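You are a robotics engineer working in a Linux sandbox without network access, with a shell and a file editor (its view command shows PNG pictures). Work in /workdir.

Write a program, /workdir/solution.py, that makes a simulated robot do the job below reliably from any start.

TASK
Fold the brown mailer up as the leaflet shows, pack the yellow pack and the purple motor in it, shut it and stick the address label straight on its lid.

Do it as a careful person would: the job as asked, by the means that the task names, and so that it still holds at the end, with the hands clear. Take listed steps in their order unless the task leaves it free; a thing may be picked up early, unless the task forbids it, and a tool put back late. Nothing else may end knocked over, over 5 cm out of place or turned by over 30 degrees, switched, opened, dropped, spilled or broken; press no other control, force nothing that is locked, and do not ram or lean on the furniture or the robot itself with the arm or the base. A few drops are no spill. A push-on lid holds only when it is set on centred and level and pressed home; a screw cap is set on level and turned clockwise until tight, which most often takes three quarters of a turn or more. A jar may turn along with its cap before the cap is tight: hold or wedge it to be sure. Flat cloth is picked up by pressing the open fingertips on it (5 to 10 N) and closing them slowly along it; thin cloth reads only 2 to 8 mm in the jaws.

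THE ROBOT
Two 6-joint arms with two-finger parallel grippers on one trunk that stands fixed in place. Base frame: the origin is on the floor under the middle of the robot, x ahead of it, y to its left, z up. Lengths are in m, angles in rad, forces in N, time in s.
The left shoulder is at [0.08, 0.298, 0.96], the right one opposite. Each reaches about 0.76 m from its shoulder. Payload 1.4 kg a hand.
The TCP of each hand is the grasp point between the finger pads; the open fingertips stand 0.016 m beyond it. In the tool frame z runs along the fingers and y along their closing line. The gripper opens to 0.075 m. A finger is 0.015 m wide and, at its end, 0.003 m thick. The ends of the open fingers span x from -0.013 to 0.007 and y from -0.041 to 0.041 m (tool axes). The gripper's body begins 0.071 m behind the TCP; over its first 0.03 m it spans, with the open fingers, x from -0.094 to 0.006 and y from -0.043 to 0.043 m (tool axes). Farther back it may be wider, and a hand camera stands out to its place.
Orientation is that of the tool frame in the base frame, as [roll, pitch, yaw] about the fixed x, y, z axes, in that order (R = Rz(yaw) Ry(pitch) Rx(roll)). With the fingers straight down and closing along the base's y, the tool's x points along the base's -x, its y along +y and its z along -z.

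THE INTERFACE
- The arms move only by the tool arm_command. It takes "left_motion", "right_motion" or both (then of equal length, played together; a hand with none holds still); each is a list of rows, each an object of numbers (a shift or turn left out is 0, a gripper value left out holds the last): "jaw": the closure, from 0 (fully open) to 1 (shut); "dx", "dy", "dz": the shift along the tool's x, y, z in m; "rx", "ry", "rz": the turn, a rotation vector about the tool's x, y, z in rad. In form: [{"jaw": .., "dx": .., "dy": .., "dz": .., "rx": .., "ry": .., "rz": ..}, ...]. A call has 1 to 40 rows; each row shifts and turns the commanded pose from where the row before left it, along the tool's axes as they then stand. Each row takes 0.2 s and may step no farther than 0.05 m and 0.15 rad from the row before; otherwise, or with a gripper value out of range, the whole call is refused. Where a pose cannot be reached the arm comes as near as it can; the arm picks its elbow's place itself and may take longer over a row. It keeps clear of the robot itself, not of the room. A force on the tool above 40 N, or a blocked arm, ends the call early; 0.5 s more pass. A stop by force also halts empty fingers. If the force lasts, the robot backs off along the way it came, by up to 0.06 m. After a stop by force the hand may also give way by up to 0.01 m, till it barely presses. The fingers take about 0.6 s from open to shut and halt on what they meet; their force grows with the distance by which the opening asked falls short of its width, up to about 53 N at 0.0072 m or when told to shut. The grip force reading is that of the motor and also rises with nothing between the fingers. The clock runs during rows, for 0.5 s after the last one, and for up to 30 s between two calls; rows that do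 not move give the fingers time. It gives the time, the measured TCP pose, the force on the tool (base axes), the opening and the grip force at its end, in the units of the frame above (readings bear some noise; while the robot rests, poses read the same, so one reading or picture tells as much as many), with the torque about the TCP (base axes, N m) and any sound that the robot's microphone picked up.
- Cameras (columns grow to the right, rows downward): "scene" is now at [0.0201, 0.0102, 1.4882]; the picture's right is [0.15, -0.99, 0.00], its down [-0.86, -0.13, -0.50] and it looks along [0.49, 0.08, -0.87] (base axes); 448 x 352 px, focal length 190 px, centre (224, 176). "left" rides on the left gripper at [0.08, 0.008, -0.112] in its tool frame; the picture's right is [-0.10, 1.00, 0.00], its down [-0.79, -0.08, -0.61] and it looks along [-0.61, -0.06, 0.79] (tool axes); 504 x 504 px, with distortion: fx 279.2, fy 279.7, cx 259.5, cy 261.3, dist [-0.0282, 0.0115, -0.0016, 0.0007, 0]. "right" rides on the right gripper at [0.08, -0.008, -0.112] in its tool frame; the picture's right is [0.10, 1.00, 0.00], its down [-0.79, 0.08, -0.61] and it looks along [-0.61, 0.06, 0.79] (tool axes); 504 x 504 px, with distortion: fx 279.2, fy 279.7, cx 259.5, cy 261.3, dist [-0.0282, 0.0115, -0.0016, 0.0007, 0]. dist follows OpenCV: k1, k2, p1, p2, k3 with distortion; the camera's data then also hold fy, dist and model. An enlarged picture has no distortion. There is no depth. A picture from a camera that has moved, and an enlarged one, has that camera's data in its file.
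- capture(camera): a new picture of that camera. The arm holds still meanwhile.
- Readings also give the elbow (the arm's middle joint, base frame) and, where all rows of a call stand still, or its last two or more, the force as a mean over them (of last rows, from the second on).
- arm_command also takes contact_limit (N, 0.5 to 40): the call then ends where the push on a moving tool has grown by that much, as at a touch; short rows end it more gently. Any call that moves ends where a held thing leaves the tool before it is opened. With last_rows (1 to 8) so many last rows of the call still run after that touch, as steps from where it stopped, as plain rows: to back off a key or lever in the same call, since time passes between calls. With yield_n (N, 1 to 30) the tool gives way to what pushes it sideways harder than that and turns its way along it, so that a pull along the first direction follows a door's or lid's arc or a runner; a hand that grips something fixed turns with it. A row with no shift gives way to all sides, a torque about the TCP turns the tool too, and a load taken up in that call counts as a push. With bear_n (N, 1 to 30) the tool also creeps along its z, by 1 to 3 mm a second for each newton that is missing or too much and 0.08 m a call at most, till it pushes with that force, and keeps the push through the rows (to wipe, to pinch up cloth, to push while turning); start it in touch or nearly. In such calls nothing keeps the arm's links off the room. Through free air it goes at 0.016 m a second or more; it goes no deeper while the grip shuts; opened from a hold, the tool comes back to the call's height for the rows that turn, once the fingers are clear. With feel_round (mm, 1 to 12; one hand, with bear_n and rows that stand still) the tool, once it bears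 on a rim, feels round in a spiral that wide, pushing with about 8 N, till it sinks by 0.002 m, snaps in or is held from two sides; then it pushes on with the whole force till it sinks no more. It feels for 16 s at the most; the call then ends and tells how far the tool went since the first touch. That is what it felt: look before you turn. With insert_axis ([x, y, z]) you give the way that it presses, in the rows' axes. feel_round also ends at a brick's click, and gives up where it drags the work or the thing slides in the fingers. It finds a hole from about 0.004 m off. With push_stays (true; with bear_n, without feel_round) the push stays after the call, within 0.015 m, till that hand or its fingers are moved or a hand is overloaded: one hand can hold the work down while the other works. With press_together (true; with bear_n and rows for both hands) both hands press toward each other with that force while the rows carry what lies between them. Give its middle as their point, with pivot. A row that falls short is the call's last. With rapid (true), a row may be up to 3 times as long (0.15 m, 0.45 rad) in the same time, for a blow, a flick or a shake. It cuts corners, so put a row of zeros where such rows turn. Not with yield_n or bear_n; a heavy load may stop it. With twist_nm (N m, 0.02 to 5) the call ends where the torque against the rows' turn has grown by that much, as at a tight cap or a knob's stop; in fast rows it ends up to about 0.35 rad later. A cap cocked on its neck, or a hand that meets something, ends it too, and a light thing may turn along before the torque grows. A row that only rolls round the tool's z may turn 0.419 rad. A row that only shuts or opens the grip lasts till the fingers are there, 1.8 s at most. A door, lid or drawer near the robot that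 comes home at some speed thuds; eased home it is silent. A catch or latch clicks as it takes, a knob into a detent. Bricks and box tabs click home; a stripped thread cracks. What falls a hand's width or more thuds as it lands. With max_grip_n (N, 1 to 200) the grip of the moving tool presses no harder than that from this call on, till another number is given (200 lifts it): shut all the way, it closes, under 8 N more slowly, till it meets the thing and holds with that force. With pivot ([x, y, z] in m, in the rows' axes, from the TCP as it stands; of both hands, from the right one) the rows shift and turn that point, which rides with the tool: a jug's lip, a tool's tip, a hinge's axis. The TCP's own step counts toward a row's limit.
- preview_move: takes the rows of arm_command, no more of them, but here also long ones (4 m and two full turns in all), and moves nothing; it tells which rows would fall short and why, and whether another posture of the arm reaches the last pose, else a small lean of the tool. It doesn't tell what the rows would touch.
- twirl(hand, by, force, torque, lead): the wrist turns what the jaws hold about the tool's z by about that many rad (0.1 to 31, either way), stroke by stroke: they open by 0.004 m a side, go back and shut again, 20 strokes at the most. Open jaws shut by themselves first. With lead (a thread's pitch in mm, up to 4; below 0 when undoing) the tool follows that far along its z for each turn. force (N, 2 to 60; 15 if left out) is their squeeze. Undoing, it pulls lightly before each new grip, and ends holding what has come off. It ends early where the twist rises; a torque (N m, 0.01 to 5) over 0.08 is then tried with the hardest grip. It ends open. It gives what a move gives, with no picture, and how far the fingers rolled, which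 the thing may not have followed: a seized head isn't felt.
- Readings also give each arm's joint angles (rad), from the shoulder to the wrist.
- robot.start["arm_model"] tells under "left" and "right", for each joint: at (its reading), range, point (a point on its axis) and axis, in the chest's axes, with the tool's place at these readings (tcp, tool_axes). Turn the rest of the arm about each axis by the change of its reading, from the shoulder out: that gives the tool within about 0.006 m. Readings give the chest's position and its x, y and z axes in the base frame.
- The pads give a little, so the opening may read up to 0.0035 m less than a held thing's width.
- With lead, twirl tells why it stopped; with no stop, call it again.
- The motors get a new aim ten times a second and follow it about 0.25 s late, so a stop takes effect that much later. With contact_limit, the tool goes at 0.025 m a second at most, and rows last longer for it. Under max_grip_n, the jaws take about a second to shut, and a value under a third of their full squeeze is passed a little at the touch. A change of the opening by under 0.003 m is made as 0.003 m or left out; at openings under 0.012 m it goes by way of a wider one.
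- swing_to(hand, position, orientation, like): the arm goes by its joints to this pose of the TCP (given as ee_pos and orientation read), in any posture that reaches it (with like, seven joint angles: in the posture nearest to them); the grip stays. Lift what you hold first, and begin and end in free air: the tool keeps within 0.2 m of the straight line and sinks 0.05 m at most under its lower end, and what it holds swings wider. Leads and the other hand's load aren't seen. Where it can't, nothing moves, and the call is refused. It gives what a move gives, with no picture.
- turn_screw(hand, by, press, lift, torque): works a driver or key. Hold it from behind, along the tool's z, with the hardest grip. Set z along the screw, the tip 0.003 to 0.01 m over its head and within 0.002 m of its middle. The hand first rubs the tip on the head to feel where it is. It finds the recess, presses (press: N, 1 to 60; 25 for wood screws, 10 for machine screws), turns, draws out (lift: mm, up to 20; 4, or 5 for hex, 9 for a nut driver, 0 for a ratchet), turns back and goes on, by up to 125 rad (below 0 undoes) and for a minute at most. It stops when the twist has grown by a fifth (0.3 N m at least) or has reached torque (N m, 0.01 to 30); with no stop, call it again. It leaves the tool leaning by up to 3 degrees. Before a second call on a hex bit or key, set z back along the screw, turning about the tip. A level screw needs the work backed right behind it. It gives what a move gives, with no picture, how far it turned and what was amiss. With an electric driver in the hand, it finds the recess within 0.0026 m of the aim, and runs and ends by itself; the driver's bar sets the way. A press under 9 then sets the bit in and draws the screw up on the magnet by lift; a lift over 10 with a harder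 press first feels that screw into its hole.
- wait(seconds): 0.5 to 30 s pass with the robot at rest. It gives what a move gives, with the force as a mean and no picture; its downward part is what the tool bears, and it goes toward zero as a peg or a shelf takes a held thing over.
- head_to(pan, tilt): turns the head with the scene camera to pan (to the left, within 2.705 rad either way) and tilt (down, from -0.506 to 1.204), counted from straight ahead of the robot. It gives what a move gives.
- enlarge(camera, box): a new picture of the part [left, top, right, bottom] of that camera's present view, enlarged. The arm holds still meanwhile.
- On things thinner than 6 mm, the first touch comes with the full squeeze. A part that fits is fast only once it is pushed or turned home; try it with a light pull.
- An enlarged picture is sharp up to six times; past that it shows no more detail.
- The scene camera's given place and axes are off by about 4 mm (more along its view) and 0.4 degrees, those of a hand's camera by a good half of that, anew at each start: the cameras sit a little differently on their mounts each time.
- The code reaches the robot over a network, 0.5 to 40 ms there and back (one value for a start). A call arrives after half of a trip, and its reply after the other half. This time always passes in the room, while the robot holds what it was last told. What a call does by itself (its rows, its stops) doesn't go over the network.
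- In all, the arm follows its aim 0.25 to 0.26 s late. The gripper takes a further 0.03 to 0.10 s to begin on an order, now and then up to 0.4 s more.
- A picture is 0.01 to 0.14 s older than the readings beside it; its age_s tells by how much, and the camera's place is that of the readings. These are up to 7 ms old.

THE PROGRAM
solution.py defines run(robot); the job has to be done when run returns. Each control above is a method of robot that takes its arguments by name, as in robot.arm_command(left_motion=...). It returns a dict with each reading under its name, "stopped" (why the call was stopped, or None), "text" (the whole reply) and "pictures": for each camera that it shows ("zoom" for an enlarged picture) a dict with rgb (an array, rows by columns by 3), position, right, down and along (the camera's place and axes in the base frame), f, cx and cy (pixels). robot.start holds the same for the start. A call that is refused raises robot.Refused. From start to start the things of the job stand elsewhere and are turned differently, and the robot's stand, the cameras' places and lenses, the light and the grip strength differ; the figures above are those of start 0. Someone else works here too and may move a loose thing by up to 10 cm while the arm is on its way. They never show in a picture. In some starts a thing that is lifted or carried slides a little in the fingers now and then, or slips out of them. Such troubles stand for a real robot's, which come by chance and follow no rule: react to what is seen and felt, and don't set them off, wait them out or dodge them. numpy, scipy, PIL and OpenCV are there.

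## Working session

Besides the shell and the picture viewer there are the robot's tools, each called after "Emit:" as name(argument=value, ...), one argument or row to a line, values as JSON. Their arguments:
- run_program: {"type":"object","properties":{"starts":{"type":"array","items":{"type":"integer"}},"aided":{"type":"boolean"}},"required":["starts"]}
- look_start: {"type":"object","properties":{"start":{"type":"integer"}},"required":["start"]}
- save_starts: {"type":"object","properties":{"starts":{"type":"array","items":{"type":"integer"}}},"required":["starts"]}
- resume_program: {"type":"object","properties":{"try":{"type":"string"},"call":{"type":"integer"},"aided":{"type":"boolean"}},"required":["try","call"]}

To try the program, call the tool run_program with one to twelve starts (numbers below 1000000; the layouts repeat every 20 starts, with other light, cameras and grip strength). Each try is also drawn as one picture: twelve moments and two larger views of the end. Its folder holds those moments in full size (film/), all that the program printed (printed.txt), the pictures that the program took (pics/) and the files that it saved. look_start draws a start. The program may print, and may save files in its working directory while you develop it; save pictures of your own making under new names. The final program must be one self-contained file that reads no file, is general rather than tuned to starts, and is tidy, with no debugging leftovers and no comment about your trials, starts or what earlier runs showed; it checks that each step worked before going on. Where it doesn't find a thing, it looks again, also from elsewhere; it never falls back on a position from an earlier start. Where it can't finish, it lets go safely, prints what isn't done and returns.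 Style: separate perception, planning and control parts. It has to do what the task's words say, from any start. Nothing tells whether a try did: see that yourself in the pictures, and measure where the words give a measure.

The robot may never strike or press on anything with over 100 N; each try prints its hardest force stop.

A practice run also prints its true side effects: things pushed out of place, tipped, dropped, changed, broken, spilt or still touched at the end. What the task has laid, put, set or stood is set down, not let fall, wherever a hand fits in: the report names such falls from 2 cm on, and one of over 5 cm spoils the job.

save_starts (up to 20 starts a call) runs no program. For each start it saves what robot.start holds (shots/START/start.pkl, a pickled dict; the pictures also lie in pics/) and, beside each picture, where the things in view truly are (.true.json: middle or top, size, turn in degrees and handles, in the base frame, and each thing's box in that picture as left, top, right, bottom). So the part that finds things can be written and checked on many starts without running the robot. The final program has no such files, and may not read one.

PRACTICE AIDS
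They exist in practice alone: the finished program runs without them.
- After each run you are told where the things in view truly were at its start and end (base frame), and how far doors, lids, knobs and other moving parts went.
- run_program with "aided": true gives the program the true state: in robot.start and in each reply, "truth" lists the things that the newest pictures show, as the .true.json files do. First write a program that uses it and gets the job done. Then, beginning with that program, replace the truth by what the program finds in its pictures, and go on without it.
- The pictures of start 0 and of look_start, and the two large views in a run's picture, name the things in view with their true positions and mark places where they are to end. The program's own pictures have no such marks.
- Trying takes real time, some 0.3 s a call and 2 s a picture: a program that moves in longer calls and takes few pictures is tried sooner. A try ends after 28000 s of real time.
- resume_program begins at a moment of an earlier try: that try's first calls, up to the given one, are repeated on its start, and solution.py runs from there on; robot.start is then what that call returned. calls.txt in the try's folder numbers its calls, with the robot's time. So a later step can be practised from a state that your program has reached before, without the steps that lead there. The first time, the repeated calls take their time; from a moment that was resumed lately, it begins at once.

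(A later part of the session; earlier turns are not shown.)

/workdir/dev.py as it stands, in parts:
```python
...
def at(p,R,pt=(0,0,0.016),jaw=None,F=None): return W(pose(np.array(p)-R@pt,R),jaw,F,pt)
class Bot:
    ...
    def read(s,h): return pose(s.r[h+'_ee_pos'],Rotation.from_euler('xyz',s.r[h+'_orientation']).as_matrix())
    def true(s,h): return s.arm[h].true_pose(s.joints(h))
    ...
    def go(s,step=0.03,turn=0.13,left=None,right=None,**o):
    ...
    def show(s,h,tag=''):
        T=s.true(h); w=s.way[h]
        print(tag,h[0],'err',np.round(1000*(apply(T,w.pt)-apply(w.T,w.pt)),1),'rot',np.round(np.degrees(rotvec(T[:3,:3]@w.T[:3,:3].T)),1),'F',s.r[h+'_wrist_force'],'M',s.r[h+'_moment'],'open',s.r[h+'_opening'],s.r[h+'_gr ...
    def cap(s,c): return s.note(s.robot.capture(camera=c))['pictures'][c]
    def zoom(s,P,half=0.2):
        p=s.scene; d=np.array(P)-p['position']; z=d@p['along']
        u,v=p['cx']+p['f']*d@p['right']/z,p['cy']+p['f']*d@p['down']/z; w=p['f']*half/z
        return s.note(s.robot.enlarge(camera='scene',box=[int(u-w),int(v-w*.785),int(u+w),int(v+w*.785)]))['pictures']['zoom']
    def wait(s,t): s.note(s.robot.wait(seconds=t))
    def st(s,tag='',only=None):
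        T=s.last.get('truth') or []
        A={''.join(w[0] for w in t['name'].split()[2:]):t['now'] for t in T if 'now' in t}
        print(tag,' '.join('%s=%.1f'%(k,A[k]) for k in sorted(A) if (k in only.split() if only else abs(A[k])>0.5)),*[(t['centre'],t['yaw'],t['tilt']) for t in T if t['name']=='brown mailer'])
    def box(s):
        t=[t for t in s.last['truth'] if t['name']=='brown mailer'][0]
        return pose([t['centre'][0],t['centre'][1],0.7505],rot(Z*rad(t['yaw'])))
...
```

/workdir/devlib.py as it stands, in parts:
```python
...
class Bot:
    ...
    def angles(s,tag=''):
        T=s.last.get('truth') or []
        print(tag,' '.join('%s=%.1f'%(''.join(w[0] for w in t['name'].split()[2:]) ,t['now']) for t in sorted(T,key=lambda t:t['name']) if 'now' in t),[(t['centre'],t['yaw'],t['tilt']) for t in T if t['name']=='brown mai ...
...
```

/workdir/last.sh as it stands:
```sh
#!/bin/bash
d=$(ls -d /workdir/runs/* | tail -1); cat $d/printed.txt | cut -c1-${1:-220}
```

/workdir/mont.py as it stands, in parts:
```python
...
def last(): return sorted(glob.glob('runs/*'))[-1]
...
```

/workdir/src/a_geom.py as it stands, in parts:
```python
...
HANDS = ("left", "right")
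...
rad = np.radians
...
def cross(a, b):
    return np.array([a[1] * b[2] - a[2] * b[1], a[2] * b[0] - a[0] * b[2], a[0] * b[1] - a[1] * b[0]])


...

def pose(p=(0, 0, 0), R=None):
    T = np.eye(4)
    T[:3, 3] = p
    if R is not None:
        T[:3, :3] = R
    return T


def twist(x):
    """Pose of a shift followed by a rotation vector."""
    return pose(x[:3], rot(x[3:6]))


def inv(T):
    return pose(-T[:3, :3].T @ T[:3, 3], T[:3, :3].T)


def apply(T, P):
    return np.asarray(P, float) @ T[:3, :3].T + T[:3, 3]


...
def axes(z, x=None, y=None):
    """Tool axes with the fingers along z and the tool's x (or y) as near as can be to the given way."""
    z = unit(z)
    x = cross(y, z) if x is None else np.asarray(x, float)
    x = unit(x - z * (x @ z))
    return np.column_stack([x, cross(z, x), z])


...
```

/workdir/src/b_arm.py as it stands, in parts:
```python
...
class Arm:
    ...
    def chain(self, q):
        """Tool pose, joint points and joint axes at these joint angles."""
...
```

View /workdir/v/a.png

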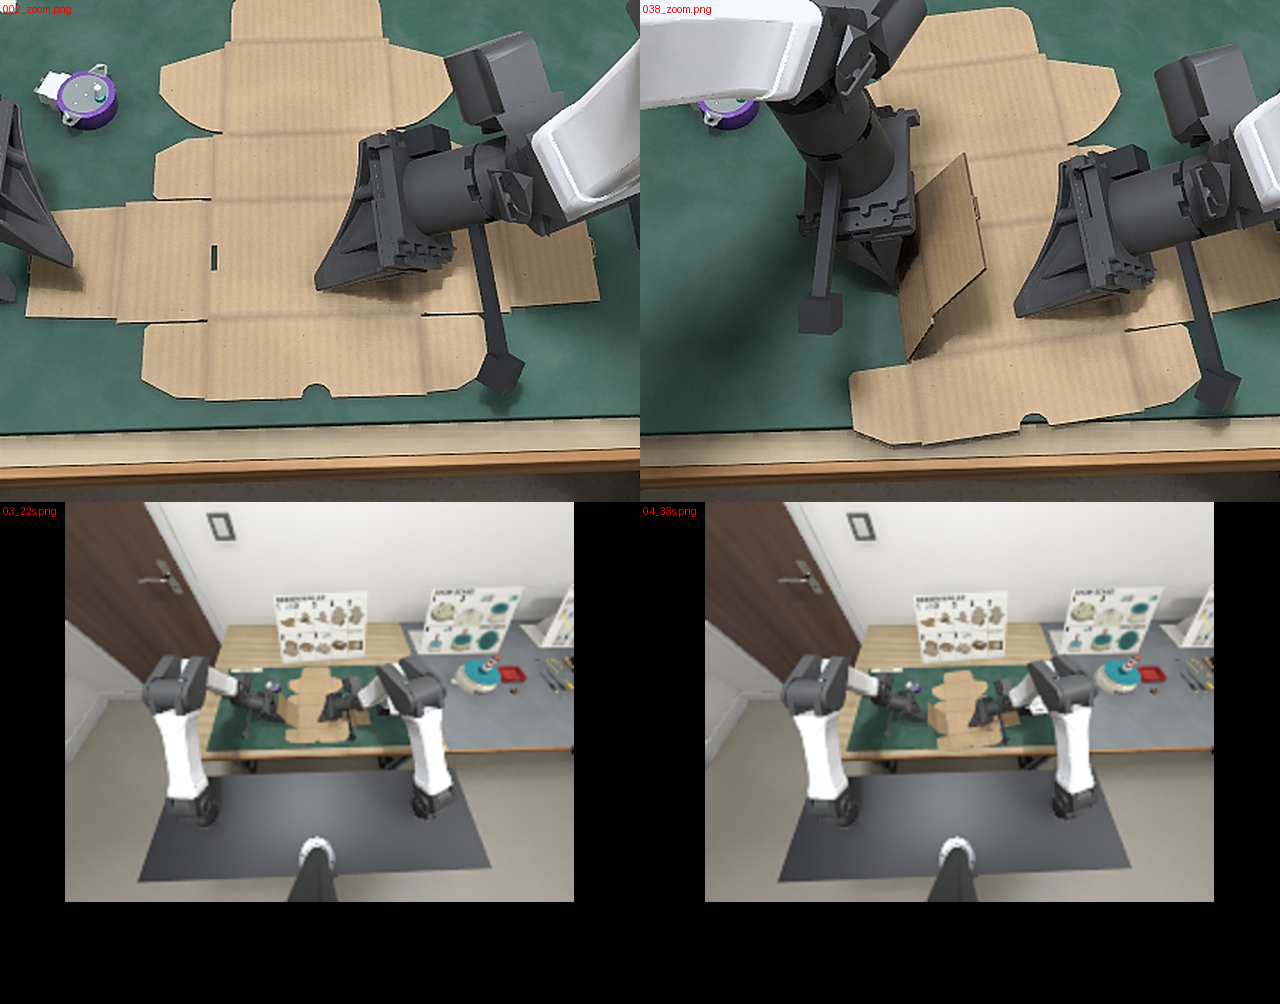

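```bash
cd /workdir && cat > solution.py <<'E'
exec(open('/workdir/dev.py').read())
def run(robot):
    b=Bot(robot,3); B=pose([0.415,-0.01,0.7505],rot(Z*rad(-90))); P=lambda u,v,z: apply(B,[u,v,z]); c=P(0,0,0)
    tl=lambda a: axes([0,-np.sin(rad(a)),-np.cos(rad(a))],x=-X)
    v=-0.01; tip=np.array([-0.003,0,0.016])
    def sw(a,r=0.055): 
        R=tl(np.interp(a,[60,100,150],[60,55,15])); a=rad(a); return at(P(-0.083-r*np.cos(a)-0.003*np.sin(a),v,r*np.sin(a)-0.003*np.cos(a)),R,tip)
    b.st(); b.show('right'); b.zoom(P(0,-0.0,0)+[0,-0.15,0],0.25); b.cap('right')
    for a in range(60,131,10):
        b.go(left=[sw(a)]); b.st(a); b.show('right')
E
```

```text
(no output)
```

Emit:
resume_program(
  try="019_start3",
  call=14,
  aided=true,
)

```text
start 3: the program ran to its end; ended at 34 s after 10 calls; force stops 0; side effects: motor mailer is still touched; motor mailer left side is still touched; picture: runs/020_start3/film.png
truly, at the start (base frame, m): brown mailer middle [0.415, -0.01, 0.75], turned -90.0 degrees; yellow pack middle [0.58, 0.354, 0.762], turned -41.0 degrees; brown mailer inside top [0.419, -0.01, 0.752], turned -90.0 degrees; purple motor middle [0.569, 0.187, 0.767], turned 68.0 degrees; address label middle [0.418, -0.325, 0.824], turned -90.0 degrees; brown mailer left inner wall middle [0.415, 0.177, 0.75], turned to -0.0 degrees (shut 90.0, open 0.0); brown mailer left wall top middle [0.415, 0.142, 0.75], turned to -0.0 degrees (shut 90.0, open 0.0); brown mailer right front ear middle [0.332, -0.113, 0.75], turned to -0.0 degrees (shut 90.0, open 0.0); brown mailer left front ear middle [0.332, 0.093, 0.75], turned to -0.0 degrees (shut 90.0, open 0.0); brown mailer left outer wall middle [0.415, 0.106, 0.75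], turned to -0.0 degrees (shut 90.0, open 0.0); brown mailer right wall top middle [0.415, -0.162, 0.75], turned to -0.0 degrees (shut 90.0, open 0.0); brown mailer right outer wall middle [0.415, -0.126, 0.75], turned to 0.0 degrees (shut 90.0, open 0.0); brown mailer right inner wall middle [0.415, -0.197, 0.75], turned to -0.0 degrees (shut 90.0, open 0.0); brown mailer front wall middle [0.331, -0.01, 0.75], turned to 0.0 degrees (shut 90.0, open 0.0); brown mailer left back ear middle [0.498, 0.093, 0.75], turned to 0.0 degrees (shut 90.0, open 0.0); brown mailer right back ear middle [0.498, -0.113, 0.75], turned to 0.0 degrees (shut 90.0, open 0.0)
truly, at the end (base frame, m): brown mailer middle [0.39, -0.049, 0.75], turned -83.0 degrees; yellow pack middle [0.58, 0.354, 0.762], turned -41.0 degrees; brown mailer inside top [0.394, -0.048, 0.752], turned -83.0 degrees; purple motor middle [0.569, 0.187, 0.767], turned 68.0 degrees; address label middle [0.419, -0.328, 0.824], turned -89.0 degrees; brown mailer left wall top middle [0.379, 0.042, 0.819], turned to 1.0 degrees (shut 90.0, open 0.0); brown mailer left outer wall middle [0.379, 0.038, 0.783], turned to 83.7 degrees (shut 90.0, open 0.0); brown mailer left inner wall middle [0.38, 0.036, 0.853], turned to 15.9 degrees (shut 90.0, open 0.0); brown mailer front wall middle [0.307, -0.058, 0.75], turned to 0.2 degrees (shut 90.0, open 0.0); brown mailer left back ear middle [0.46, 0.063, 0.75], turned to 0.2 degrees (shut 90.0, open 0.0); brown mailer right front ear middle [0.32, -0.16, 0.751], turned to 1.3 degrees (shut 90.0, open 0.0); brown mailer right outer wall middle [0.403, -0.164, 0.75], turned to 0.0 degrees (shut 90.0, open 0.0); brown mailer back wall middle [0.473, -0.039, 0.75], turned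 to 0.0 degrees (shut 90.0, open 0.0); brown mailer left front ear middle [0.296, 0.044, 0.751], turned to 0.2 degrees (shut 90.0, open 0.0); parcel board middle [0.49, -0.01, 0.744], turned -90.0 degrees; brown mailer right wall top middle [0.407, -0.199, 0.751], turned to 2.3 degrees (shut 90.0, open 0.0)
truly, parts that move: brown mailer left inner wall turns from 90 (shut) to 0 (open) degrees: -0 at the start, -0 to 38 on the way, 15.9 at the end; brown mailer left wall top turns from 90 (shut) to 0 (open) degrees: -0 at the start, -0.3 to 14.1 on the way, 1 at the end; brown mailer right front ear turns from 90 (shut) to 0 (open) degrees: -0 at the start, -0 to 1.3 on the way, 1.3 at the end; brown mailer left front ear turns from 90 (shut) to 0 (open) degrees: -0 at the start, -0 to 0.2 on the way, 0.2 at the end; brown mailer left outer wall turns from 90 (shut) to 0 (open) degrees: -0 at the start, -0 to 114.7 on the way, 83.7 at the end; brown mailer right wall top turns from 90 (shut) to 0 (open) degrees: -0 at the start, -0 to 2.3 on the way, 2.3 at the end; brown mailer right outer wall turns from 90 (shut) to 0 (open) degrees: 0 at the start, 0 to 0 on the way, 0 at the end; brown mailer right inner wall turns from 90 (shut) to 0 (open) degrees: -0 at the start, -0 to -0 on the way, -0 at the end
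 liw=16.1 low=54.9 lwt=1.1 rfe=1.3 rwt=2.3 ([0.39, -0.048, 0.75], -83.0, 0)
 r err [-23.5  17.3  -4.6] rot [1.3 3.1 3.4] F [-0.4, 10.9, 14.5] M [0.22, 0.06, -0.02] open 0.0 40.7
60 liw=16.1 low=54.9 lwt=1.1 rfe=1.3 rwt=2.3 ([0.39, -0.048, 0.75], -83.0, 0)
 r err [-23.6  17.3  -4.3] rot [1.3 3.  3.4] F [-1.1, 12.1, 13.7] M [0.26, 0.09, -0.05] open 0.0 40.9
70 liw=16.1 low=54.9 lwt=1.1 rfe=1.3 rwt=2.3 ([0.39, -0.048, 0.75], -83.0, 0)
 r err [-23.6  17.3  -4.3] rot [1.3 3.  3.4] F [-0.3, 11.8, 15.0] M [0.26, 0.08, -0.06] open 0.0 41.1
80 liw=16.1 low=54.9 lwt=1.1 rfe=1.3 rwt=2.3 ([0.39, -0.048, 0.75], -83.0, 0)
 r err [-23.1  16.7  -4.3] rot [1.3 3.  3.3] F [0.1, 12.3, 14.8] M [0.21, 0.06, -0.06] open 0.0 40.5
90 liw=16.1 low=54.9 lwt=1.1 rfe=1.3 rwt=2.3 ([0.39, -0.048, 0.75], -83.0, 0)
 r err [-23.1  16.7  -4.3] rot [1.3 3.  3.3] F [0.1, 11.4, 14.5] M [0.23, 0.1, -0.05] open 0.0 40.6
100 liw=16.1 low=61.3 lwt=1.1 rfe=1.3 rwt=2.3 ([0.39, -0.048, 0.75], -83.0, 0)
 r err [-23.1  16.7  -4.3] rot [1.3 3.  3.3] F [-0.1, 12.2, 13.5] M [0.22, 0.07, -0.07] open 0.0 39.9
110 liw=16.1 low=73.5 lwt=1.1 rfe=1.3 rwt=2.3 ([0.39, -0.048, 0.75], -83.0, 0)
 r err [-23.1  16.7  -4.3] rot [1.3 3.  3.3] F [-0.2, 11.6, 14.4] M [0.22, 0.09, -0.06] open 0.0 40.7
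120 liw=16.1 low=85.5 lwt=1.1 rfe=1.3 rwt=2.3 ([0.39, -0.048, 0.75], -83.0, 0)
 r err [-23.1  16.7  -4.3] rot [1.3 3.  3.3] F [-0.4, 11.1, 14.2] M [0.26, 0.08, -0.05] open 0.0 41.3
130 liw=15.9 low=83.7 lwt=1.0 rfe=1.3 rwt=2.3 ([0.39, -0.049, 0.75], -83.0, 0)
 r err [-23.1  16.7  -4.3] rot [1.3 3.  3.3] F [-0.3, 12.6, 15.0] M [0.2, 0.11, -0.1] open 0.0 40.4
```

```bash
cd /workdir && cat > solution.py <<'E'
exec(open('/workdir/dev.py').read())
def run(robot):
    b=Bot(robot,3); B=b.box(); P=lambda u,v,z: apply(B,[u,v,z]); c=P(0,0,0)
    RR=axes([0.1,0.8,-0.55],y=[-0.1,1,0]); v=-0.025
    b.go(right=[at(P(0.0,v,0.08),RR,jaw=1),at(P(0.0,v,0.002),RR)]); b.show('right')
    b.go(right=[at(P(0.0,v,0.0015),RR,F=[0,0,-18])]); b.show('right'); print(b.last['text'])
    b.wait(5); b.show('right')
    b.go(right=[at(P(0.0,v,0.0015),RR)]); b.show('right','unload')
    b.go(right=[at(P(0.0,v,0.02),RR)]); b.show('right','lift')
    b.go(right=[at(P(-0.065,v,0.02),RR)]); b.show('right','shift'); b.st()
    b.go(right=[at(P(-0.065,v,0.0015),RR),at(P(-0.065,v,0.0015),RR,F=[0,0,-18])]); b.show('right'); b.st()
    b.go(left=[at(b.true('left')[:3,3]+[0,0.05,0],DOWN,(0,0,0))]); b.show('right','other moved')
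    b.go(left=[at(b.true('left')[:3,3]+[0,0.05,0],DOWN,(0,0,0))]); b.show('right','other moved')
    b.go(right=[at(P(-0.065,v,0.0015),RR)]); b.show('right','unload')
    b.go(right=[at(P(-0.065,v,0.02),RR)]); b.show('right','lift')
    b.go(right=[at(P(-0.065,v,0.0015),RR),at(P(-0.065,v,0.0015),RR,F=[0,0,-18])]); b.show('right'); b.st()
    b.go(right=[at(P(-0.065,v,0.0015),RR),at(P(-0.065,v,0.02),RR),at(P(0,v,0.02),RR)]); b.show('right','one call'); b.st()
E
```

```text
(no output)
```

Emit:
run_program(
  starts=[3],
  aided=true,
)

```text
start 3: the program ran to its end; ended at 28 s after 13 calls; force stops 0; side effects: motor mailer is still touched; picture: runs/021_start3/film.png
truly, at the start (base frame, m): brown mailer middle [0.415, -0.01, 0.75], turned -90.0 degrees; yellow pack middle [0.58, 0.354, 0.762], turned -41.0 degrees; brown mailer inside top [0.419, -0.01, 0.752], turned -90.0 degrees; purple motor middle [0.569, 0.187, 0.767], turned 68.0 degrees; address label middle [0.418, -0.325, 0.824], turned -90.0 degrees; brown mailer left inner wall middle [0.415, 0.177, 0.75], turned to -0.0 degrees (shut 90.0, open 0.0); brown mailer left wall top middle [0.415, 0.142, 0.75], turned to -0.0 degrees (shut 90.0, open 0.0); brown mailer right front ear middle [0.332, -0.113, 0.75], turned to -0.0 degrees (shut 90.0, open 0.0); brown mailer left front ear middle [0.332, 0.093, 0.75], turned to -0.0 degrees (shut 90.0, open 0.0); brown mailer left outer wall middle [0.415, 0.106, 0.75], turned to -0.0 degrees (shut 90.0, open 0.0); brown mailer right wall top middle [0.415, -0.162, 0.75], turned to -0.0 degrees (shut 90.0, open 0.0); brown mailer right outer wall middle [0.415, -0.126, 0.75], turned to 0.0 degrees (shut 90.0, open 0.0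); brown mailer right inner wall middle [0.415, -0.197, 0.75], turned to -0.0 degrees (shut 90.0, open 0.0); brown mailer front wall middle [0.331, -0.01, 0.75], turned to 0.0 degrees (shut 90.0, open 0.0); brown mailer left back ear middle [0.498, 0.093, 0.75], turned to 0.0 degrees (shut 90.0, open 0.0); brown mailer right back ear middle [0.498, -0.113, 0.75], turned to 0.0 degrees (shut 90.0, open 0.0)
truly, at the end (base frame, m): brown mailer middle [0.414, -0.012, 0.762], turned -94.0 degrees; yellow pack middle [0.58, 0.354, 0.762], turned -41.0 degrees; brown mailer inside top [0.418, -0.012, 0.763], turned -94.0 degrees; purple motor middle [0.569, 0.188, 0.767], turned 69.0 degrees; address label middle [0.418, -0.325, 0.824], turned -90.0 degrees; brown mailer front wall middle [0.33, -0.007, 0.765], turned to 0.0 degrees (shut 90.0, open 0.0); brown mailer right front ear middle [0.325, -0.109, 0.763], turned to 0.0 degrees (shut 90.0, open 0.0); brown mailer right outer wall middle [0.406, -0.128, 0.759], turned to 0.0 degrees (shut 90.0, open 0.0); parcel board middle [0.49, -0.01, 0.744], turned -90.0 degrees; brown mailer back wall middle [0.498, -0.017, 0.758], turned to 0.1 degrees (shut 90.0, open 0.0); brown mailer left front ear middle [0.338, 0.096, 0.767], turned to 0.0 degrees (shut 90.0, open 0.0); brown mailer left outer wall middle [0.421, 0.104, 0.764], turned to 0.0 degrees (shut 90.0, open 0.0); brown mailer right wall top middle [0.404, -0.164, 0.758], turned to 0.0 degrees (shut 90.0, open 0.0); brown mailer right back ear middle [0.49, -0.12, 0.756], turned to 0.1 degrees (shut 90.0, open 0.0); brown mailer left back ear middle [0.503, 0.085, 0.76], turned to 0.0 degrees (shut 90.0, open 0.0); brown mailer left wall top middle [0.424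, 0.139, 0.765], turned to 0.0 degrees (shut 90.0, open 0.0)
truly, parts that move: brown mailer left inner wall turns from 90 (shut) to 0 (open) degrees: -0 at the start, -0 to -0 on the way, -0 at the end; brown mailer left wall top turns from 90 (shut) to 0 (open) degrees: -0 at the start, -0 to -0 on the way, 0 at the end; brown mailer right front ear turns from 90 (shut) to 0 (open) degrees: -0 at the start, -0 to -0 on the way, 0 at the end; brown mailer left front ear turns from 90 (shut) to 0 (open) degrees: -0 at the start, -0 to -0 on the way, 0 at the end; brown mailer left outer wall turns from 90 (shut) to 0 (open) degrees: -0 at the start, -0 to -0 on the way, 0 at the end; brown mailer right wall top turns from 90 (shut) to 0 (open) degrees: -0 at the start, -0 to -0 on the way, 0 at the end; brown mailer right outer wall turns from 90 (shut) to 0 (open) degrees: 0 at the start, 0 to 0 on the way, 0 at the end; brown mailer right inner wall turns from 90 (shut) to 0 (open) degrees: -0 at the start, -0 to -0 on the way, -0 at the end
 r err [-0.3 -0.   2.6] rot [ 0.1 -0.2  0.1] F [-0.3, 0.1, 2.1] M [-0.04, 0.01, 0.0] open 0.0 40.5
 r err [-2.6 -3.2 -5.1] rot [-1.3  1.  -0.6] F [-0.4, 1.5, 19.5] M [0.17, 0.12, -0.01] open 0.0 40.9
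t: 5.1
left_ee_pos: [0.3342, 0.2103, 0.9658]
left_orientation: [-3.135, 0.001, -3.14]
left_wrist_force: [-0.6, 0.7, 0.3]
left_moment: [0.0, -0.03, 0.0]
left_opening: 0.0749
left_grip_force: 0.1
left_joint angles: [0.271, 0.222, 0.0, 1.635, 1.281, 1.564, 0.272]
left_elbow: [0.135, 0.2789, 1.218]
right_ee_pos: [0.3827, -0.0204, 0.7629]
right_orientation: [2.199, 0.33, -3.047]
right_wrist_force: [-0.4, 1.5, 19.5]
right_moment: [0.17, 0.12, -0.01]
right_opening: 0.0
right_grip_force: 40.9
right_joint angles: [0.401, 0.78, 0.0, 2.086, -0.379, 0.777, 0.421]
right_elbow: [0.249, -0.2199, 1.1482]
right joints allow a turn about the tool's z of: [1.745, -2.443]
chest position: [-0.0003, 0.0001, 0.96]
chest axes: [[1.0, 0.0, 0.0003], [0.0, 1.0, 0.0], [-0.0003, 0.0, 1.0]]
head pan, tilt: [-0.028, 1.012]
 r err [-2.6 -3.2 -5.1] rot [-1.3  1.  -0.6] F [0.8, 0.0, 18.4] M [0.15, 0.1, -0.01] open 0.0 40.8
unload r err [-0.6  0.5  1.5] rot [-0.   0.2 -0.2] F [-1.7, -0.1, 1.2] M [0.0, 0.0, 0.0] open 0.0 40.5
lift r err [-0.9 -0.4 -2. ] rot [-0.2  0.4 -0.3] F [1.5, 1.5, -2.1] M [0.03, -0.04, 0.01] open 0.0 40.6
shift r err [ 0.1 -1.6 -1.4] rot [-0.9  0.2 -0.4] F [-2.2, -1.0, -1.1] M [0.01, -0.03, 0.03] open 0.0 40.9
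  ([0.417, 0.049, 0.765], -95.0, 3)
 r err [-3.8 -5.4 -6.2] rot [-1.5  1.4 -0.6] F [-0.9, -0.8, 19.7] M [0.12, 0.08, -0.02] open 0.0 40.4
  ([0.417, 0.049, 0.75], -95.0, 0)
other moved r err [-5.1 -5.1 -6.6] rot [-1.6  1.5 -0.5] F [1.2, -1.4, 19.8] M [0.15, 0.09, 0.03] open 0.0 40.6
other moved r err [-4.4 -5.8 -6.6] rot [-1.6  1.5 -0.6] F [0.0, -1.6, 18.5] M [0.14, 0.09, 0.01] open 0.0 41.5
unload r err [ 1.5 -1.2  1. ] rot [ 0.2 -0.  -0.1] F [-2.0, -1.5, 2.5] M [-0.05, -0.03, -0.05] open 0.0 40.6
lift r err [-0.7 -2.  -4.2] rot [-0.2  0.4  0. ] F [0.3, 0.1, -1.7] M [0.01, -0.02, -0.01] open 0.0 40.6
 r err [-5.1 -4.8 -6.5] rot [-1.5  1.4 -0.3] F [0.4, -2.1, 19.4] M [0.18, 0.13, 0.03] open 0.0 40.2
  ([0.417, 0.049, 0.75], -95.0, 0)
one call r err [-1.4 -1.  -5. ] rot [-0.1  0.3 -0.1] F [0.5, 0.1, -2.0] M [-0.01, 0.0, -0.04] open 0.0 41.0
  ([0.414, -0.012, 0.762], -94.0, 3)
```

```bash
cd /workdir && ./last.sh | head -22
```

```text
 r err [-0.3 -0.   2.6] rot [ 0.1 -0.2  0.1] F [-0.3, 0.1, 2.1] M [-0.04, 0.01, 0.0] open 0.0 40.5
 r err [-2.6 -3.2 -5.1] rot [-1.3  1.  -0.6] F [-0.4, 1.5, 19.5] M [0.17, 0.12, -0.01] open 0.0 40.9
t: 5.1
left_ee_pos: [0.3342, 0.2103, 0.9658]
left_orientation: [-3.135, 0.001, -3.14]
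left_wrist_force: [-0.6, 0.7, 0.3]
left_moment: [0.0, -0.03, 0.0]
left_opening: 0.0749
left_grip_force: 0.1
left_joint angles: [0.271, 0.222, 0.0, 1.635, 1.281, 1.564, 0.272]
left_elbow: [0.135, 0.2789, 1.218]
right_ee_pos: [0.3827, -0.0204, 0.7629]
right_orientation: [2.199, 0.33, -3.047]
right_wrist_force: [-0.4, 1.5, 19.5]
right_moment: [0.17, 0.12, -0.01]
right_opening: 0.0
right_grip_force: 40.9
right_joint angles: [0.401, 0.78, 0.0, 2.086, -0.379, 0.777, 0.421]
right_elbow: [0.249, -0.2199, 1.1482]
right joints allow a turn about the tool's z of: [1.745, -2.443]
chest position: [-0.0003, 0.0001, 0.96]
chest axes: [[1.0, 0.0, 0.0003], [0.0, 1.0, 0.0], [-0.0003, 0.0, 1.0]]
```

```bash
cd /workdir
cat > solution.py <<'E'
exec(open('/workdir/dev.py').read())
def run(robot):
    b=Bot(robot,3); B=b.box(); P=lambda u,v,z: apply(B,[u,v,z]); c=P(0,0,0)
    b.go(left=[at([0.3,0.3,0.95],DOWN)])
    def low(h,op):
        T=b.true(h); return min(apply(T,[x,y,0.016])[2] for x in (-0.013,0.007) for y in (-op/2-0.003,op/2+0.003))-0.752
    for name,RR,op in (('t56',axes([0.1,0.8,-0.55],y=[-0.1,1,0]),0),('t30',axes([0.15,0.5,-0.85],y=[-0.1,1,0]),0),('t50x',axes([0.4,0.6,-0.6],y=[-0.6,0.4,0]),0),('t50x open',axes([0.4,0.6,-0.6],y=[-0.6,0.4,0]),0.04),('t0',axes([0,0,-1],y=[0,1,0]),0)):
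        pt=min(([x,y,0.016] for x in (-0.013,0.007) for y in (-op/2-0.003,op/2+0.003)),key=lambda p:(RR@p)[2]); pt=np.array(pt)
        if op or name=='t50x': pt[1]=0
        for F in (2,4,6,8,10,12,15):
            B=b.box(); u,v=0.05,-0.02
            b.go(right=[at(P(u,v,0.02),RR,pt,jaw=1-op/0.075),at(P(u,v,0.0015),RR,pt),at(P(u,v,0.0015),RR,pt,F=[0,0,-F])]); z=low('right',op); f=b.r['right_wrist_force']
            b.go(right=[at(P(u,v,0.0015),RR,pt),at(P(u,v,0.02),RR,pt)])
            t=[t for t in b.last['truth'] if t['name']=='brown mailer'][0]
            print(name,F,'z %.1f'%(1000*z),f,t['centre'],t['tilt'])
            if t['centre'][2]>0.7515: print('stuck'); return
            if name=='t56' and F>=8: break
E
```

```text
(no output)
```

Emit:
run_program(
  starts=[3],
  aided=true,
)

```text
start 3: the program ran to its end; ended at 111 s after 65 calls; force stops 0; side effects: none; picture: runs/022_start3/film.png
truly, at the start (base frame, m): brown mailer middle [0.415, -0.01, 0.75], turned -90.0 degrees; yellow pack middle [0.58, 0.354, 0.762], turned -41.0 degrees; brown mailer inside top [0.419, -0.01, 0.752], turned -90.0 degrees; purple motor middle [0.569, 0.187, 0.767], turned 68.0 degrees; address label middle [0.418, -0.325, 0.824], turned -90.0 degrees; brown mailer left inner wall middle [0.415, 0.177, 0.75], turned to -0.0 degrees (shut 90.0, open 0.0); brown mailer left wall top middle [0.415, 0.142, 0.75], turned to -0.0 degrees (shut 90.0, open 0.0); brown mailer right front ear middle [0.332, -0.113, 0.75], turned to -0.0 degrees (shut 90.0, open 0.0); brown mailer left front ear middle [0.332, 0.093, 0.75], turned to -0.0 degrees (shut 90.0, open 0.0); brown mailer left outer wall middle [0.415, 0.106, 0.75], turned to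 -0.0 degrees (shut 90.0, open 0.0); brown mailer right wall top middle [0.415, -0.162, 0.75], turned to -0.0 degrees (shut 90.0, open 0.0); brown mailer right outer wall middle [0.415, -0.126, 0.75], turned to 0.0 degrees (shut 90.0, open 0.0); brown mailer right inner wall middle [0.415, -0.197, 0.75], turned to -0.0 degrees (shut 90.0, open 0.0); brown mailer front wall middle [0.331, -0.01, 0.75], turned to 0.0 degrees (shut 90.0, open 0.0); brown mailer left back ear middle [0.498, 0.093, 0.75], turned to 0.0 degrees (shut 90.0, open 0.0); brown mailer right back ear middle [0.498, -0.113, 0.75], turned to 0.0 degrees (shut 90.0, open 0.0)
truly, at the end (base frame, m): brown mailer middle [0.415, -0.01, 0.75], turned -90.0 degrees; yellow pack middle [0.58, 0.354, 0.762], turned -41.0 degrees; brown mailer inside top [0.419, -0.01, 0.752], turned -90.0 degrees; purple motor middle [0.569, 0.187, 0.767], turned 68.0 degrees; brown mailer front wall middle [0.331, -0.01, 0.751], turned to 0.0 degrees (shut 90.0, open 0.0); brown mailer right front ear middle [0.332, -0.113, 0.751], turned to 0.0 degrees (shut 90.0, open 0.0); brown mailer right outer wall middle [0.415, -0.126, 0.75], turned to 0.0 degrees (shut 90.0, open 0.0); brown mailer right wall top middle [0.415, -0.162, 0.75], turned to 0.0 degrees (shut 90.0, open 0.0); parcel board middle [0.49, -0.01, 0.744], turned -90.0 degrees; brown mailer back wall middle [0.499, -0.01, 0.75], turned to -0.0 degrees (shut 90.0, open 0.0); brown mailer right back ear middle [0.497, -0.113, 0.75], turned to 0.0 degrees (shut 90.0, open 0.0); brown mailer right inner wall middle [0.415, -0.197, 0.75], turned to 0.0 degrees (shut 90.0, open 0.0); brown mailer left front ear middle [0.332, 0.092, 0.751], turned to 0.0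 degrees (shut 90.0, open 0.0); brown mailer left outer wall middle [0.415, 0.106, 0.75], turned to -0.0 degrees (shut 90.0, open 0.0); brown mailer left back ear middle [0.497, 0.092, 0.75], turned to 0.0 degrees (shut 90.0, open 0.0); brown mailer left wall top middle [0.415, 0.142, 0.75], turned to 0.0 degrees (shut 90.0, open 0.0)
truly, parts that move: brown mailer left inner wall turns from 90 (shut) to 0 (open) degrees: -0 at the start, -0 to -0 on the way, -0 at the end; brown mailer left wall top turns from 90 (shut) to 0 (open) degrees: -0 at the start, -0 to -0 on the way, 0 at the end; brown mailer right front ear turns from 90 (shut) to 0 (open) degrees: -0 at the start, -0 to -0 on the way, 0 at the end; brown mailer left front ear turns from 90 (shut) to 0 (open) degrees: -0 at the start, -0 to -0 on the way, 0 at the end; brown mailer left outer wall turns from 90 (shut) to 0 (open) degrees: -0 at the start, -0 to -0 on the way, -0 at the end; brown mailer right wall top turns from 90 (shut) to 0 (open) degrees: -0 at the start, -0 to -0 on the way, 0 at the end; brown mailer right outer wall turns from 90 (shut) to 0 (open) degrees: 0 at the start, 0 to 0 on the way, 0 at the end; brown mailer right inner wall turns from 90 (shut) to 0 (open) degrees: -0 at the start, -0 to -0 on the way, 0 at the end
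t56 2 z -2.5 [-0.3, 0.0, 2.9] [0.415, -0.01, 0.75] 0
t56 4 z -3.1 [0.2, -0.1, 3.5] [0.415, -0.01, 0.75] 0
t56 6 z -4.4 [-0.4, 0.5, 4.9] [0.415, -0.01, 0.75] 0
t56 8 z -5.6 [-1.7, -0.5, 7.5] [0.415, -0.01, 0.75] 0
t30 2 z -1.8 [0.4, 0.1, 1.4] [0.415, -0.01, 0.75] 0
t30 4 z -2.6 [2.2, -0.3, 5.2] [0.415, -0.01, 0.75] 0
t30 6 z -3.5 [-0.2, -0.3, 5.8] [0.415, -0.01, 0.75] 0
t30 8 z -3.8 [-1.2, -0.8, 6.3] [0.415, -0.01, 0.75] 0
t30 10 z -3.9 [-0.1, -0.4, 10.0] [0.415, -0.01, 0.75] 0
t30 12 z -4.9 [0.8, 0.1, 12.3] [0.415, -0.01, 0.75] 0
t30 15 z -5.2 [0.3, 0.3, 15.5] [0.415, -0.01, 0.75] 0
t50x 2 z -0.7 [-0.5, 0.1, 1.8] [0.415, -0.01, 0.75] 0
t50x 4 z -2.2 [0.8, 0.5, 4.9] [0.415, -0.01, 0.75] 0
t50x 6 z -2.6 [0.1, -0.7, 6.8] [0.415, -0.01, 0.75] 0
t50x 8 z -3.6 [-0.2, -0.8, 8.4] [0.415, -0.01, 0.75] 0
t50x 10 z -4.0 [-0.3, 0.8, 9.8] [0.415, -0.01, 0.75] 0
t50x 12 z -5.4 [-0.8, -0.2, 11.4] [0.415, -0.01, 0.75] 0
t50x 15 z -6.5 [1.2, 1.2, 13.3] [0.415, -0.01, 0.75] 0
t50x open 2 z -1.3 [-0.9, -1.0, 2.9] [0.415, -0.01, 0.75] 0
t50x open 4 z -1.7 [0.2, -0.4, 4.8] [0.415, -0.01, 0.75] 0
t50x open 6 z -2.3 [1.9, 0.7, 5.3] [0.415, -0.01, 0.75] 0
t50x open 8 z -3.8 [-0.9, -0.1, 8.1] [0.415, -0.01, 0.75] 0
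t50x open 10 z -4.4 [0.1, -0.6, 8.9] [0.415, -0.01, 0.75] 0
t50x open 12 z -5.3 [-0.6, -0.6, 12.8] [0.415, -0.01, 0.75] 0
t50x open 15 z -5.8 [0.5, 0.3, 14.5] [0.415, -0.01, 0.75] 0
t0 2 z -1.4 [1.7, 0.4, 2.0] [0.415, -0.01, 0.75] 0
t0 4 z -1.5 [1.6, 1.0, 3.6] [0.415, -0.01, 0.75] 0
t0 6 z -1.8 [1.8, 1.6, 4.5] [0.415, -0.01, 0.75] 0
t0 8 z -2.5 [0.9, -0.9, 7.5] [0.415, -0.01, 0.75] 0
t0 10 z -2.0 [1.6, 1.0, 10.0] [0.415, -0.01, 0.75] 0
t0 12 z -2.5 [1.5, 0.5, 12.8] [0.415, -0.01, 0.75] 0
t0 15 z -3.5 [0.4, 0.0, 13.8] [0.415, -0.01, 0.75] 0
```

```bash
cd /workdir
python3 - <<'E'
import pickle
for f in ['a_geom','b_arm']: exec(open(f'/workdir/src/{f}.py').read())
np.set_printoptions(precision=4,suppress=True,linewidth=200)
for n in (3,9):
  st=pickle.load(open(f'shots/{n}/start.pkl','rb'))
  for h in HANDS:
    A=Arm(st,h); print(h,A.range.T if n==3 and h=='left' else '')
    T,P,Ax=A.chain(np.array([0,0,np.pi/2,0,np.pi/2,0])*0+np.array([0,0,0,0,0,0]))
    if h=='left' or n==3: print(np.c_[P,Ax]); print(T[:3])
E
cat vis0.py | head -80
```

```text
left [[-2.5831 -1.5359  0.0349 -1.5359  0.0349 -2.0595]
 [ 3.0194  2.0595  3.0543  1.5359  3.1067  2.0595]]
[[ 0.0599  0.3001  0.9191  0.      0.     -1.    ]
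 [ 0.0799  0.3001  0.96    0.0001  1.      0.    ]
 [ 0.0799  0.3001  1.224   0.0001  1.      0.    ]
 [ 0.0199  0.3001  1.469   0.0001  1.      0.    ]
 [-0.0197  0.3001  1.543  -1.      0.0001 -0.0001]
 [ 0.0198  0.2648  1.5431  0.0001  1.     -0.0001]]
[[ 1.     -0.0001 -0.0001  0.0638]
 [-0.0001  0.0001 -1.      0.1338]
 [ 0.0001  1.      0.0001  1.5431]]
right 
[[ 0.0599 -0.2999  0.9191  0.      0.      1.    ]
 [ 0.08   -0.2999  0.96    0.      1.      0.    ]
 [ 0.0799 -0.2998  1.224   0.      1.     -0.    ]
 [ 0.0199 -0.2999  1.469   0.      1.     -0.    ]
 [-0.0196 -0.2999  1.543   1.     -0.      0.    ]
 [ 0.0199 -0.2647  1.543  -0.      1.      0.    ]]
[[ 1.     -0.0001  0.      0.0639]
 [-0.     -0.      1.     -0.1337]
 [-0.0001 -1.     -0.      1.543 ]]
left 
[[ 0.06    0.3     0.9191  0.      0.     -1.    ]
 [ 0.08    0.2999  0.96    0.      1.      0.    ]
 [ 0.08    0.3     1.224   0.      1.      0.    ]
 [ 0.0201  0.3     1.469   0.      1.      0.    ]
 [-0.0194  0.3     1.543  -1.      0.     -0.    ]
 [ 0.0201  0.2648  1.5429 -0.0001  1.     -0.0001]]
[[ 1.     -0.0001  0.0001  0.0641]
 [ 0.0001  0.0001 -1.      0.1337]
 [ 0.0001  1.      0.0001  1.5429]]
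right 
import numpy as np, cv2
from scipy.spatial.transform import Rotation as Ro
from scipy.ndimage import map_coordinates
HALF=[[(0.010,-0.1165),(0.080,-0.1165)],[(0.083,-0.1135),(0.103,-0.1135),(0.1272,-0.099),(0.1272,-0.058)],[(0.130,-0.053),(0.148,-0.053)],[(0.150,-0.049),(0.2182,-0.0455),(0.2182,-0.012)],[(0.2182,0.012),(0.2182,0.0455),(0.150,0.049)],[(0.148,0.053),(0.130,0.053)],[(0.1272,0.058),(0.1272,0.099),(0.103,0.1135)],[(0.128,0.162),(0.128,0.19),(0.0728,0.209)],[(0.068,0.218),(0.067,0.255)],[(0.05,0.275),(0,0.275)]]
def samples(step=0.004):
    P=[];N=[]
    for ch in HALF:
        for a,b in zip(ch[:-1],ch[1:]):
            a=np.array(a);b=np.array(b);L=np.linalg.norm(b-a);n=max(1,int(L/step)); t=(b-a)/L
            for k in range(n):
                p=a+(b-a)*(k+.5)/n
                for s in(1,-1): P.append([s*p[0],p[1],0.0015]);N.append([s*t[1],-t[0],0])
    return np.array(P),np.array(N)
SP,SN=samples()
def proj(p,X):
    x=X[...,0]/X[...,2];y=X[...,1]/X[...,2]
    if 'dist' in p:
        k1,k2,p1,p2,k3=p['dist'];r=np.minimum(x*x+y*y,4);g=1+k1*r+k2*r*r
        x,y=x*g+2*p1*x*y+p2*(r+2*x*x),y*g+p1*(r+2*y*y)+2*p2*x*y
    return np.stack([p['cx']+p['f']*x-0.5,p['cy']+p.get('fy',p['f'])*y-0.5],-1)
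def camT(p):
    T=np.eye(4);T[:3,:3]=Ro.from_matrix(np.array([p['right'],p['down'],p['along']]).T).as_matrix();T[:3,3]=p['position'];return T
def expT(x):
    T=np.eye(4);T[:3,:3]=Ro.from_rotvec(x[3:]).as_matrix();T[:3,3]=x[:3];return T
def logT(T): return np.r_[T[:3,3],Ro.from_matrix(T[:3,:3]).as_rotvec()]
def app(T,P): return P@T[:3,:3].T+T[:3,3]
inv=np.linalg.inv
def boxT(c,yaw): return expT(np.r_[c[0],c[1],0.7505,0,0,np.radians(yaw)])
def fit_flat(p,B,draw=None):
    """B: blank pose in world. returns the corrected camera pose in world"""
    C0=camT(p); im=cv2.GaussianBlur(p['rgb'].astype('f4'),(0,0),0.6)
    rg=(im[...,0]-im[...,1])/(im[...,0]+im[...,1]+10); h,w=rg.shape
    x=np.zeros(6); sig=np.r_[[0.02]*3,[0.08]*3]
    f=lambda x,P: proj(p,app(inv(C0@expT(x))@B,P))
    for L in (36,24,14,8,5,3,3):
        uv=f(x,SP); t=f(x,SP+np.cross([0,0,1],SN)*1e-3)-uv; n=np.c_[t[:,1],-t[:,0]]; n/=np.linalg.norm(n,axis=1)[:,None]
        n*=np.sign(((f(x,SP+SN*1e-3)-uv)*n).sum(1))[:,None]
        s=np.arange(-L-6,L+6.1,0.5); Q=uv[:,None]+n[:,None]*s[:,None]
        red=map_coordinates(im[...,0],[Q[...,1],Q[...,0]],order=1,cval=np.nan); col=map_coordinates(rg,[Q[...,1],Q[...,0]],order=1,cval=np.nan)
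        g=np.nan_to_num(red[:,11:-13]-red[:,13:-11]); ok=(col[:,6:-18]>0.035)&(col[:,24:]<-0.05)
        g=g*ok; sc=g*np.exp(-(s[12:-12]/L)**2); k=np.clip(sc.argmax(1),1,g.shape[1]-2); i=np.arange(len(k))
        a,b,c=g[i,k-1],g[i,k],g[i,k+1]; d=s[12:-12][k]+0.5*np.clip(0.5*(a-c)/(a-2*b+c-1e-6),-1,1)
        m=(b>8)&(app(inv(C0@expT(x))@B,SP)[:,2]>0.03); tgt=uv+n*d[:,None]
        for it in range(4):
            u=f(x,SP[m]); r=((tgt[m]-u)*n[m]).sum(1)
            J=np.stack([((f(x+e*1e-5,SP[m])-u)*n[m]).sum(1)/1e-5 for e in np.eye(6)],1)
            W=1/(1+(r/(L/4))**2)/(L/3)**2
            x=x+np.linalg.solve(J.T@(J*W[:,None])+np.diag(1/sig**2),J.T@(W*r)-x/sig**2)
    if draw is not None:
        o=p['rgb'][...,::-1].copy()
        for q,mm in zip(f(x,SP),m):
            if abs(q).max()<2000: cv2.circle(o,tuple(np.int32(q*16)),12,(255,0,255) if mm else (255,255,0),-1,cv2.LINE_AA,4)
        draw.append(o)
    R=np.full(len(SP),np.nan);R[m]=r
    return C0@expT(x),R
```

```bash
cd /workdir && mkdir -p old && cp src/b_arm.py old/b_arm_poe.py && cp dev.py old/dev1.py && cat > src/b_arm.py <<'E'


# ======================================================================================
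# Arm model
# ======================================================================================
JOINTS = [0, 1, 3, 4, 5, 6]
SHOULDER_OUT, UPPER_ARM, FOREARM, FOREARM_BEND, WRIST = 0.02, 0.264, 0.2522, 0.2402, 0.074
TCP_FROM_WRIST = np.array([0.044, 0, 0.1663])
LINK_MASS = np.array([0, 1.4, 1.0, 0.45, 0.4, 0.75])
JOINT_FLEX = rad([0, 0.05, 0.06, 0.4, 0.6, 0.3])      # rad per N m, beyond the encoders
JOINT_STIFFNESS = np.array([80.0, 80.0, 80.0, 10.0, 10.0, 10.0])


class Arm:
    """Kinematics of one arm: as its motors read it, and as it truly stands after calibration.

    All methods take one pose or set of joint angles, or a stack of them."""

    def __init__(self, start, hand):
        model = start["arm_model"][hand]
        self.hand, self.side = hand, 1.0 if hand == "left" else -1.0
        self.range = np.array(model["range"])[JOINTS]
        self.base = np.r_[model["point"][0][:2], model["point"][1][2]] + start["chest position"]
        self.set_errors(np.zeros(18))

    def set_errors(self, x):
        """x: six joint offsets, the twist of the arm's foot and that of its camera on the mount."""
        self.errors = np.array(x)
        foot = pose(self.base - 0.041 * Z)
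        self.offset, self.foot, self.mount = self.errors[:6], foot @ twist(x[6:12]) @ inv(foot), twist(x[12:18])

    def chain(self, q):
        """Tool pose, joint points and joint axes at these joint angles."""
        q, s = np.moveaxis(np.asarray(q, float), -1, 0)[..., None], self.side
        out = np.cos(q[0]) * X - s * np.sin(q[0]) * Y
        across = np.cross(Z, out)
        along = lambda pitch: np.sin(pitch) * out + np.cos(pitch) * Z
        shoulder = self.base + SHOULDER_OUT * out
        elbow = shoulder + UPPER_ARM * along(q[1])
        knuckle = elbow + FOREARM * along(q[1] + q[2] - FOREARM_BEND)
        ahead, below = along(q[1] + q[2] + q[3]), along(q[1] + q[2] + q[3] + np.pi / 2)
        wrist = knuckle + WRIST * ahead
        z = np.sin(q[4]) * ahead - s * np.cos(q[4]) * across
        x = np.cos(q[5]) * below - s * np.sin(q[5]) * np.cross(z, below)
        R = np.stack([x, np.cross(z, x), z], -1)
        points = np.stack([self.base + 0 * out, shoulder, elbow, knuckle, wrist, wrist], -2)
        turned = np.stack([0 * out - s * Z, across, across, across, -s * below, -s * z], -2)
        return pose(wrist + R @ TCP_FROM_WRIST, R), points, turned

    def solve(self, T):
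        """Joint angles of the bare chain for a pose; out of reach, the elbow's lies under its range."""
        s, x, z = self.side, T[..., :3, 0], T[..., :3, 2]
        wrist = T[..., :3, 3] - T[..., :3, :3] @ TCP_FROM_WRIST - self.base
        yaw = np.arctan2(wrist[..., 1], wrist[..., 0])
        out = np.cos(yaw)[..., None] * X + np.sin(yaw)[..., None] * Y
        pitch = np.arctan2(-z[..., 2], dot(z, out)) + np.pi / 2
        pitch = np.where(pitch < 0, pitch + 2 * np.pi, pitch)
        below = np.cos(pitch)[..., None] * out - np.sin(pitch)[..., None] * Z
        r, h = dot(wrist, out) - SHOULDER_OUT - WRIST * np.sin(pitch), wrist[..., 2] - WRIST * np.cos(pitch)
        c = (r * r + h * h - UPPER_ARM ** 2 - FOREARM ** 2) / (2 * UPPER_ARM * FOREARM)
        bend = np.arccos(np.clip(c, -1, 1))
        q1 = np.arctan2(r, h) - np.arctan2(FOREARM * np.sin(bend), UPPER_ARM + FOREARM * np.cos(bend))
        q2 = bend + FOREARM_BEND - np.maximum(c - 1, 0) * 10
        return np.stack([-s * yaw, q1, q2, pitch - q1 - q2, np.arccos(np.clip(-s * dot(z, np.cross(Z, out)), -1, 1)),
                         np.arctan2(-s * dot(x, np.cross(z, below)), dot(x, below))], -1)

    def sag(self, q):
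        """How far the links' weight bends each joint beyond its reading."""
        T, P, A = self.chain(q)
        com = np.concatenate([P[..., :1, :], (P[..., 1:5, :] + P[..., 2:, :]) / 2,
                              (T @ [-0.044, 0, -0.09, 1])[..., None, :3]], -2)
        beyond = np.triu(np.ones((6, 6))) * LINK_MASS
        lever = beyond @ com - beyond.sum(1)[:, None] * P
        return JOINT_FLEX * 9.81 * (A[..., 1] * lever[..., 0] - A[..., 0] * lever[..., 1])

    def true_pose(self, q):
        return self.foot @ self.chain(q + self.offset + self.sag(q))[0]

    def joints_for(self, T):
        """Motor readings at which the tool truly stands at T."""
        q = self.solve(inv(self.foot) @ T) - self.offset
        return q - self.sag(q - self.sag(q))

    def slack(self, q):
        """How far, in rad, these joint angles lie inside the range in which the arm works well."""
        low = np.maximum(self.range[:, 0], [-2, -0.3, 0.55, -2, 0.3, -3])
        high = np.minimum(self.range[:, 1], [2, 2, 2.65, 2, np.pi - 0.3, 3])
        return np.minimum(q - low, high - q).min(-1)

    def lead(self, q, force, point):
        """How far the motors' aim must lead for the tool to push with this force at a tool point."""
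        T, P, A = self.chain(q + self.offset)
        return np.cross(A, apply(T, point) - P) @ force * (1 / JOINT_STIFFNESS + JOINT_FLEX)
E
python3 - <<'E'
s=open('/workdir/src/a_geom.py').read()
s=s.replace('''def pose(p=(0, 0, 0), R=None):
    T = np.eye(4)
    T[:3, 3] = p
    if R is not None:
        T[:3, :3] = R
    return T
''','''def dot(a, b):
    return (a * b).sum(-1)


def pose(p=(0, 0, 0), R=np.eye(3)):
    """A 4 x 4 pose, or a stack of them."""
    T = np.zeros(np.broadcast_shapes(np.shape(p)[:-1], np.shape(R)[:-2]) + (4, 4))
    T[..., :3, :3], T[..., :3, 3], T[..., 3, 3] = R, p, 1
    return T
''')
open('/workdir/src/a_geom.py','w').write(s)
E
python3 - <<'E'
import pickle,time
exec(open('/workdir/src/a_geom.py').read()); exec(open('/workdir/old/b_arm_poe.py').read()); Old=Arm; exec(open('/workdir/src/b_arm.py').read())
np.set_printoptions(precision=4,suppress=True,linewidth=200)
for n in (3,9):
  st=pickle.load(open(f'shots/{n}/start.pkl','rb')); cal=pickle.load(open(f'cal{n}.pkl','rb'))
  for h in HANDS:
    A=Arm(st,h);O=Old(st,h); A.set_errors(cal[h]);O.set_errors(cal[h])
    q=np.random.uniform([-1,0,0.6,-1.4,0.4,-2],[1.3,1.3,2.5,1.4,2.7,2],(200,6)); q=q[(q[:,1:4].sum(1)>0.3)&(q[:,1:4].sum(1)<4)&(A.chain(q)[1][:,4,0]>0.12)]
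    T=A.true_pose(q); To=np.array([O.true_pose(x) for x in q]); print(n,h,abs(T-To).max(),np.percentile(abs(A.joints_for(T)-q).max(1),[50,90,100]), A.chain(np.array(st[h+'_joint angles'])[JOINTS])[0][:3,3]-st[h+'_ee_pos'])
t=time.time(); [A.joints_for(T[0]) for i in range(100)]; print((time.time()-t)*10,'ms')
TT=np.tile(T,(100,1,1));t=time.time(); A.joints_for(TT); print(len(TT),time.time()-t)
E
```

```text
3 left 0.0012914576349431495 [0. 0. 0.] [ 0.0002  0.0001 -0.0003]
3 right 0.0013568214177928084 [0. 0. 0.] [-0.0001 -0.     -0.0001]
9 left 0.0013895642114584161 [0. 0. 0.] [ 0.0004 -0.0002  0.    ]
9 right 0.001436129991108731 [0. 0. 0.] [ 0.0005  0.0003 -0.0003]
0.3409123420715332 ms
18100 0.05511832237243652
```

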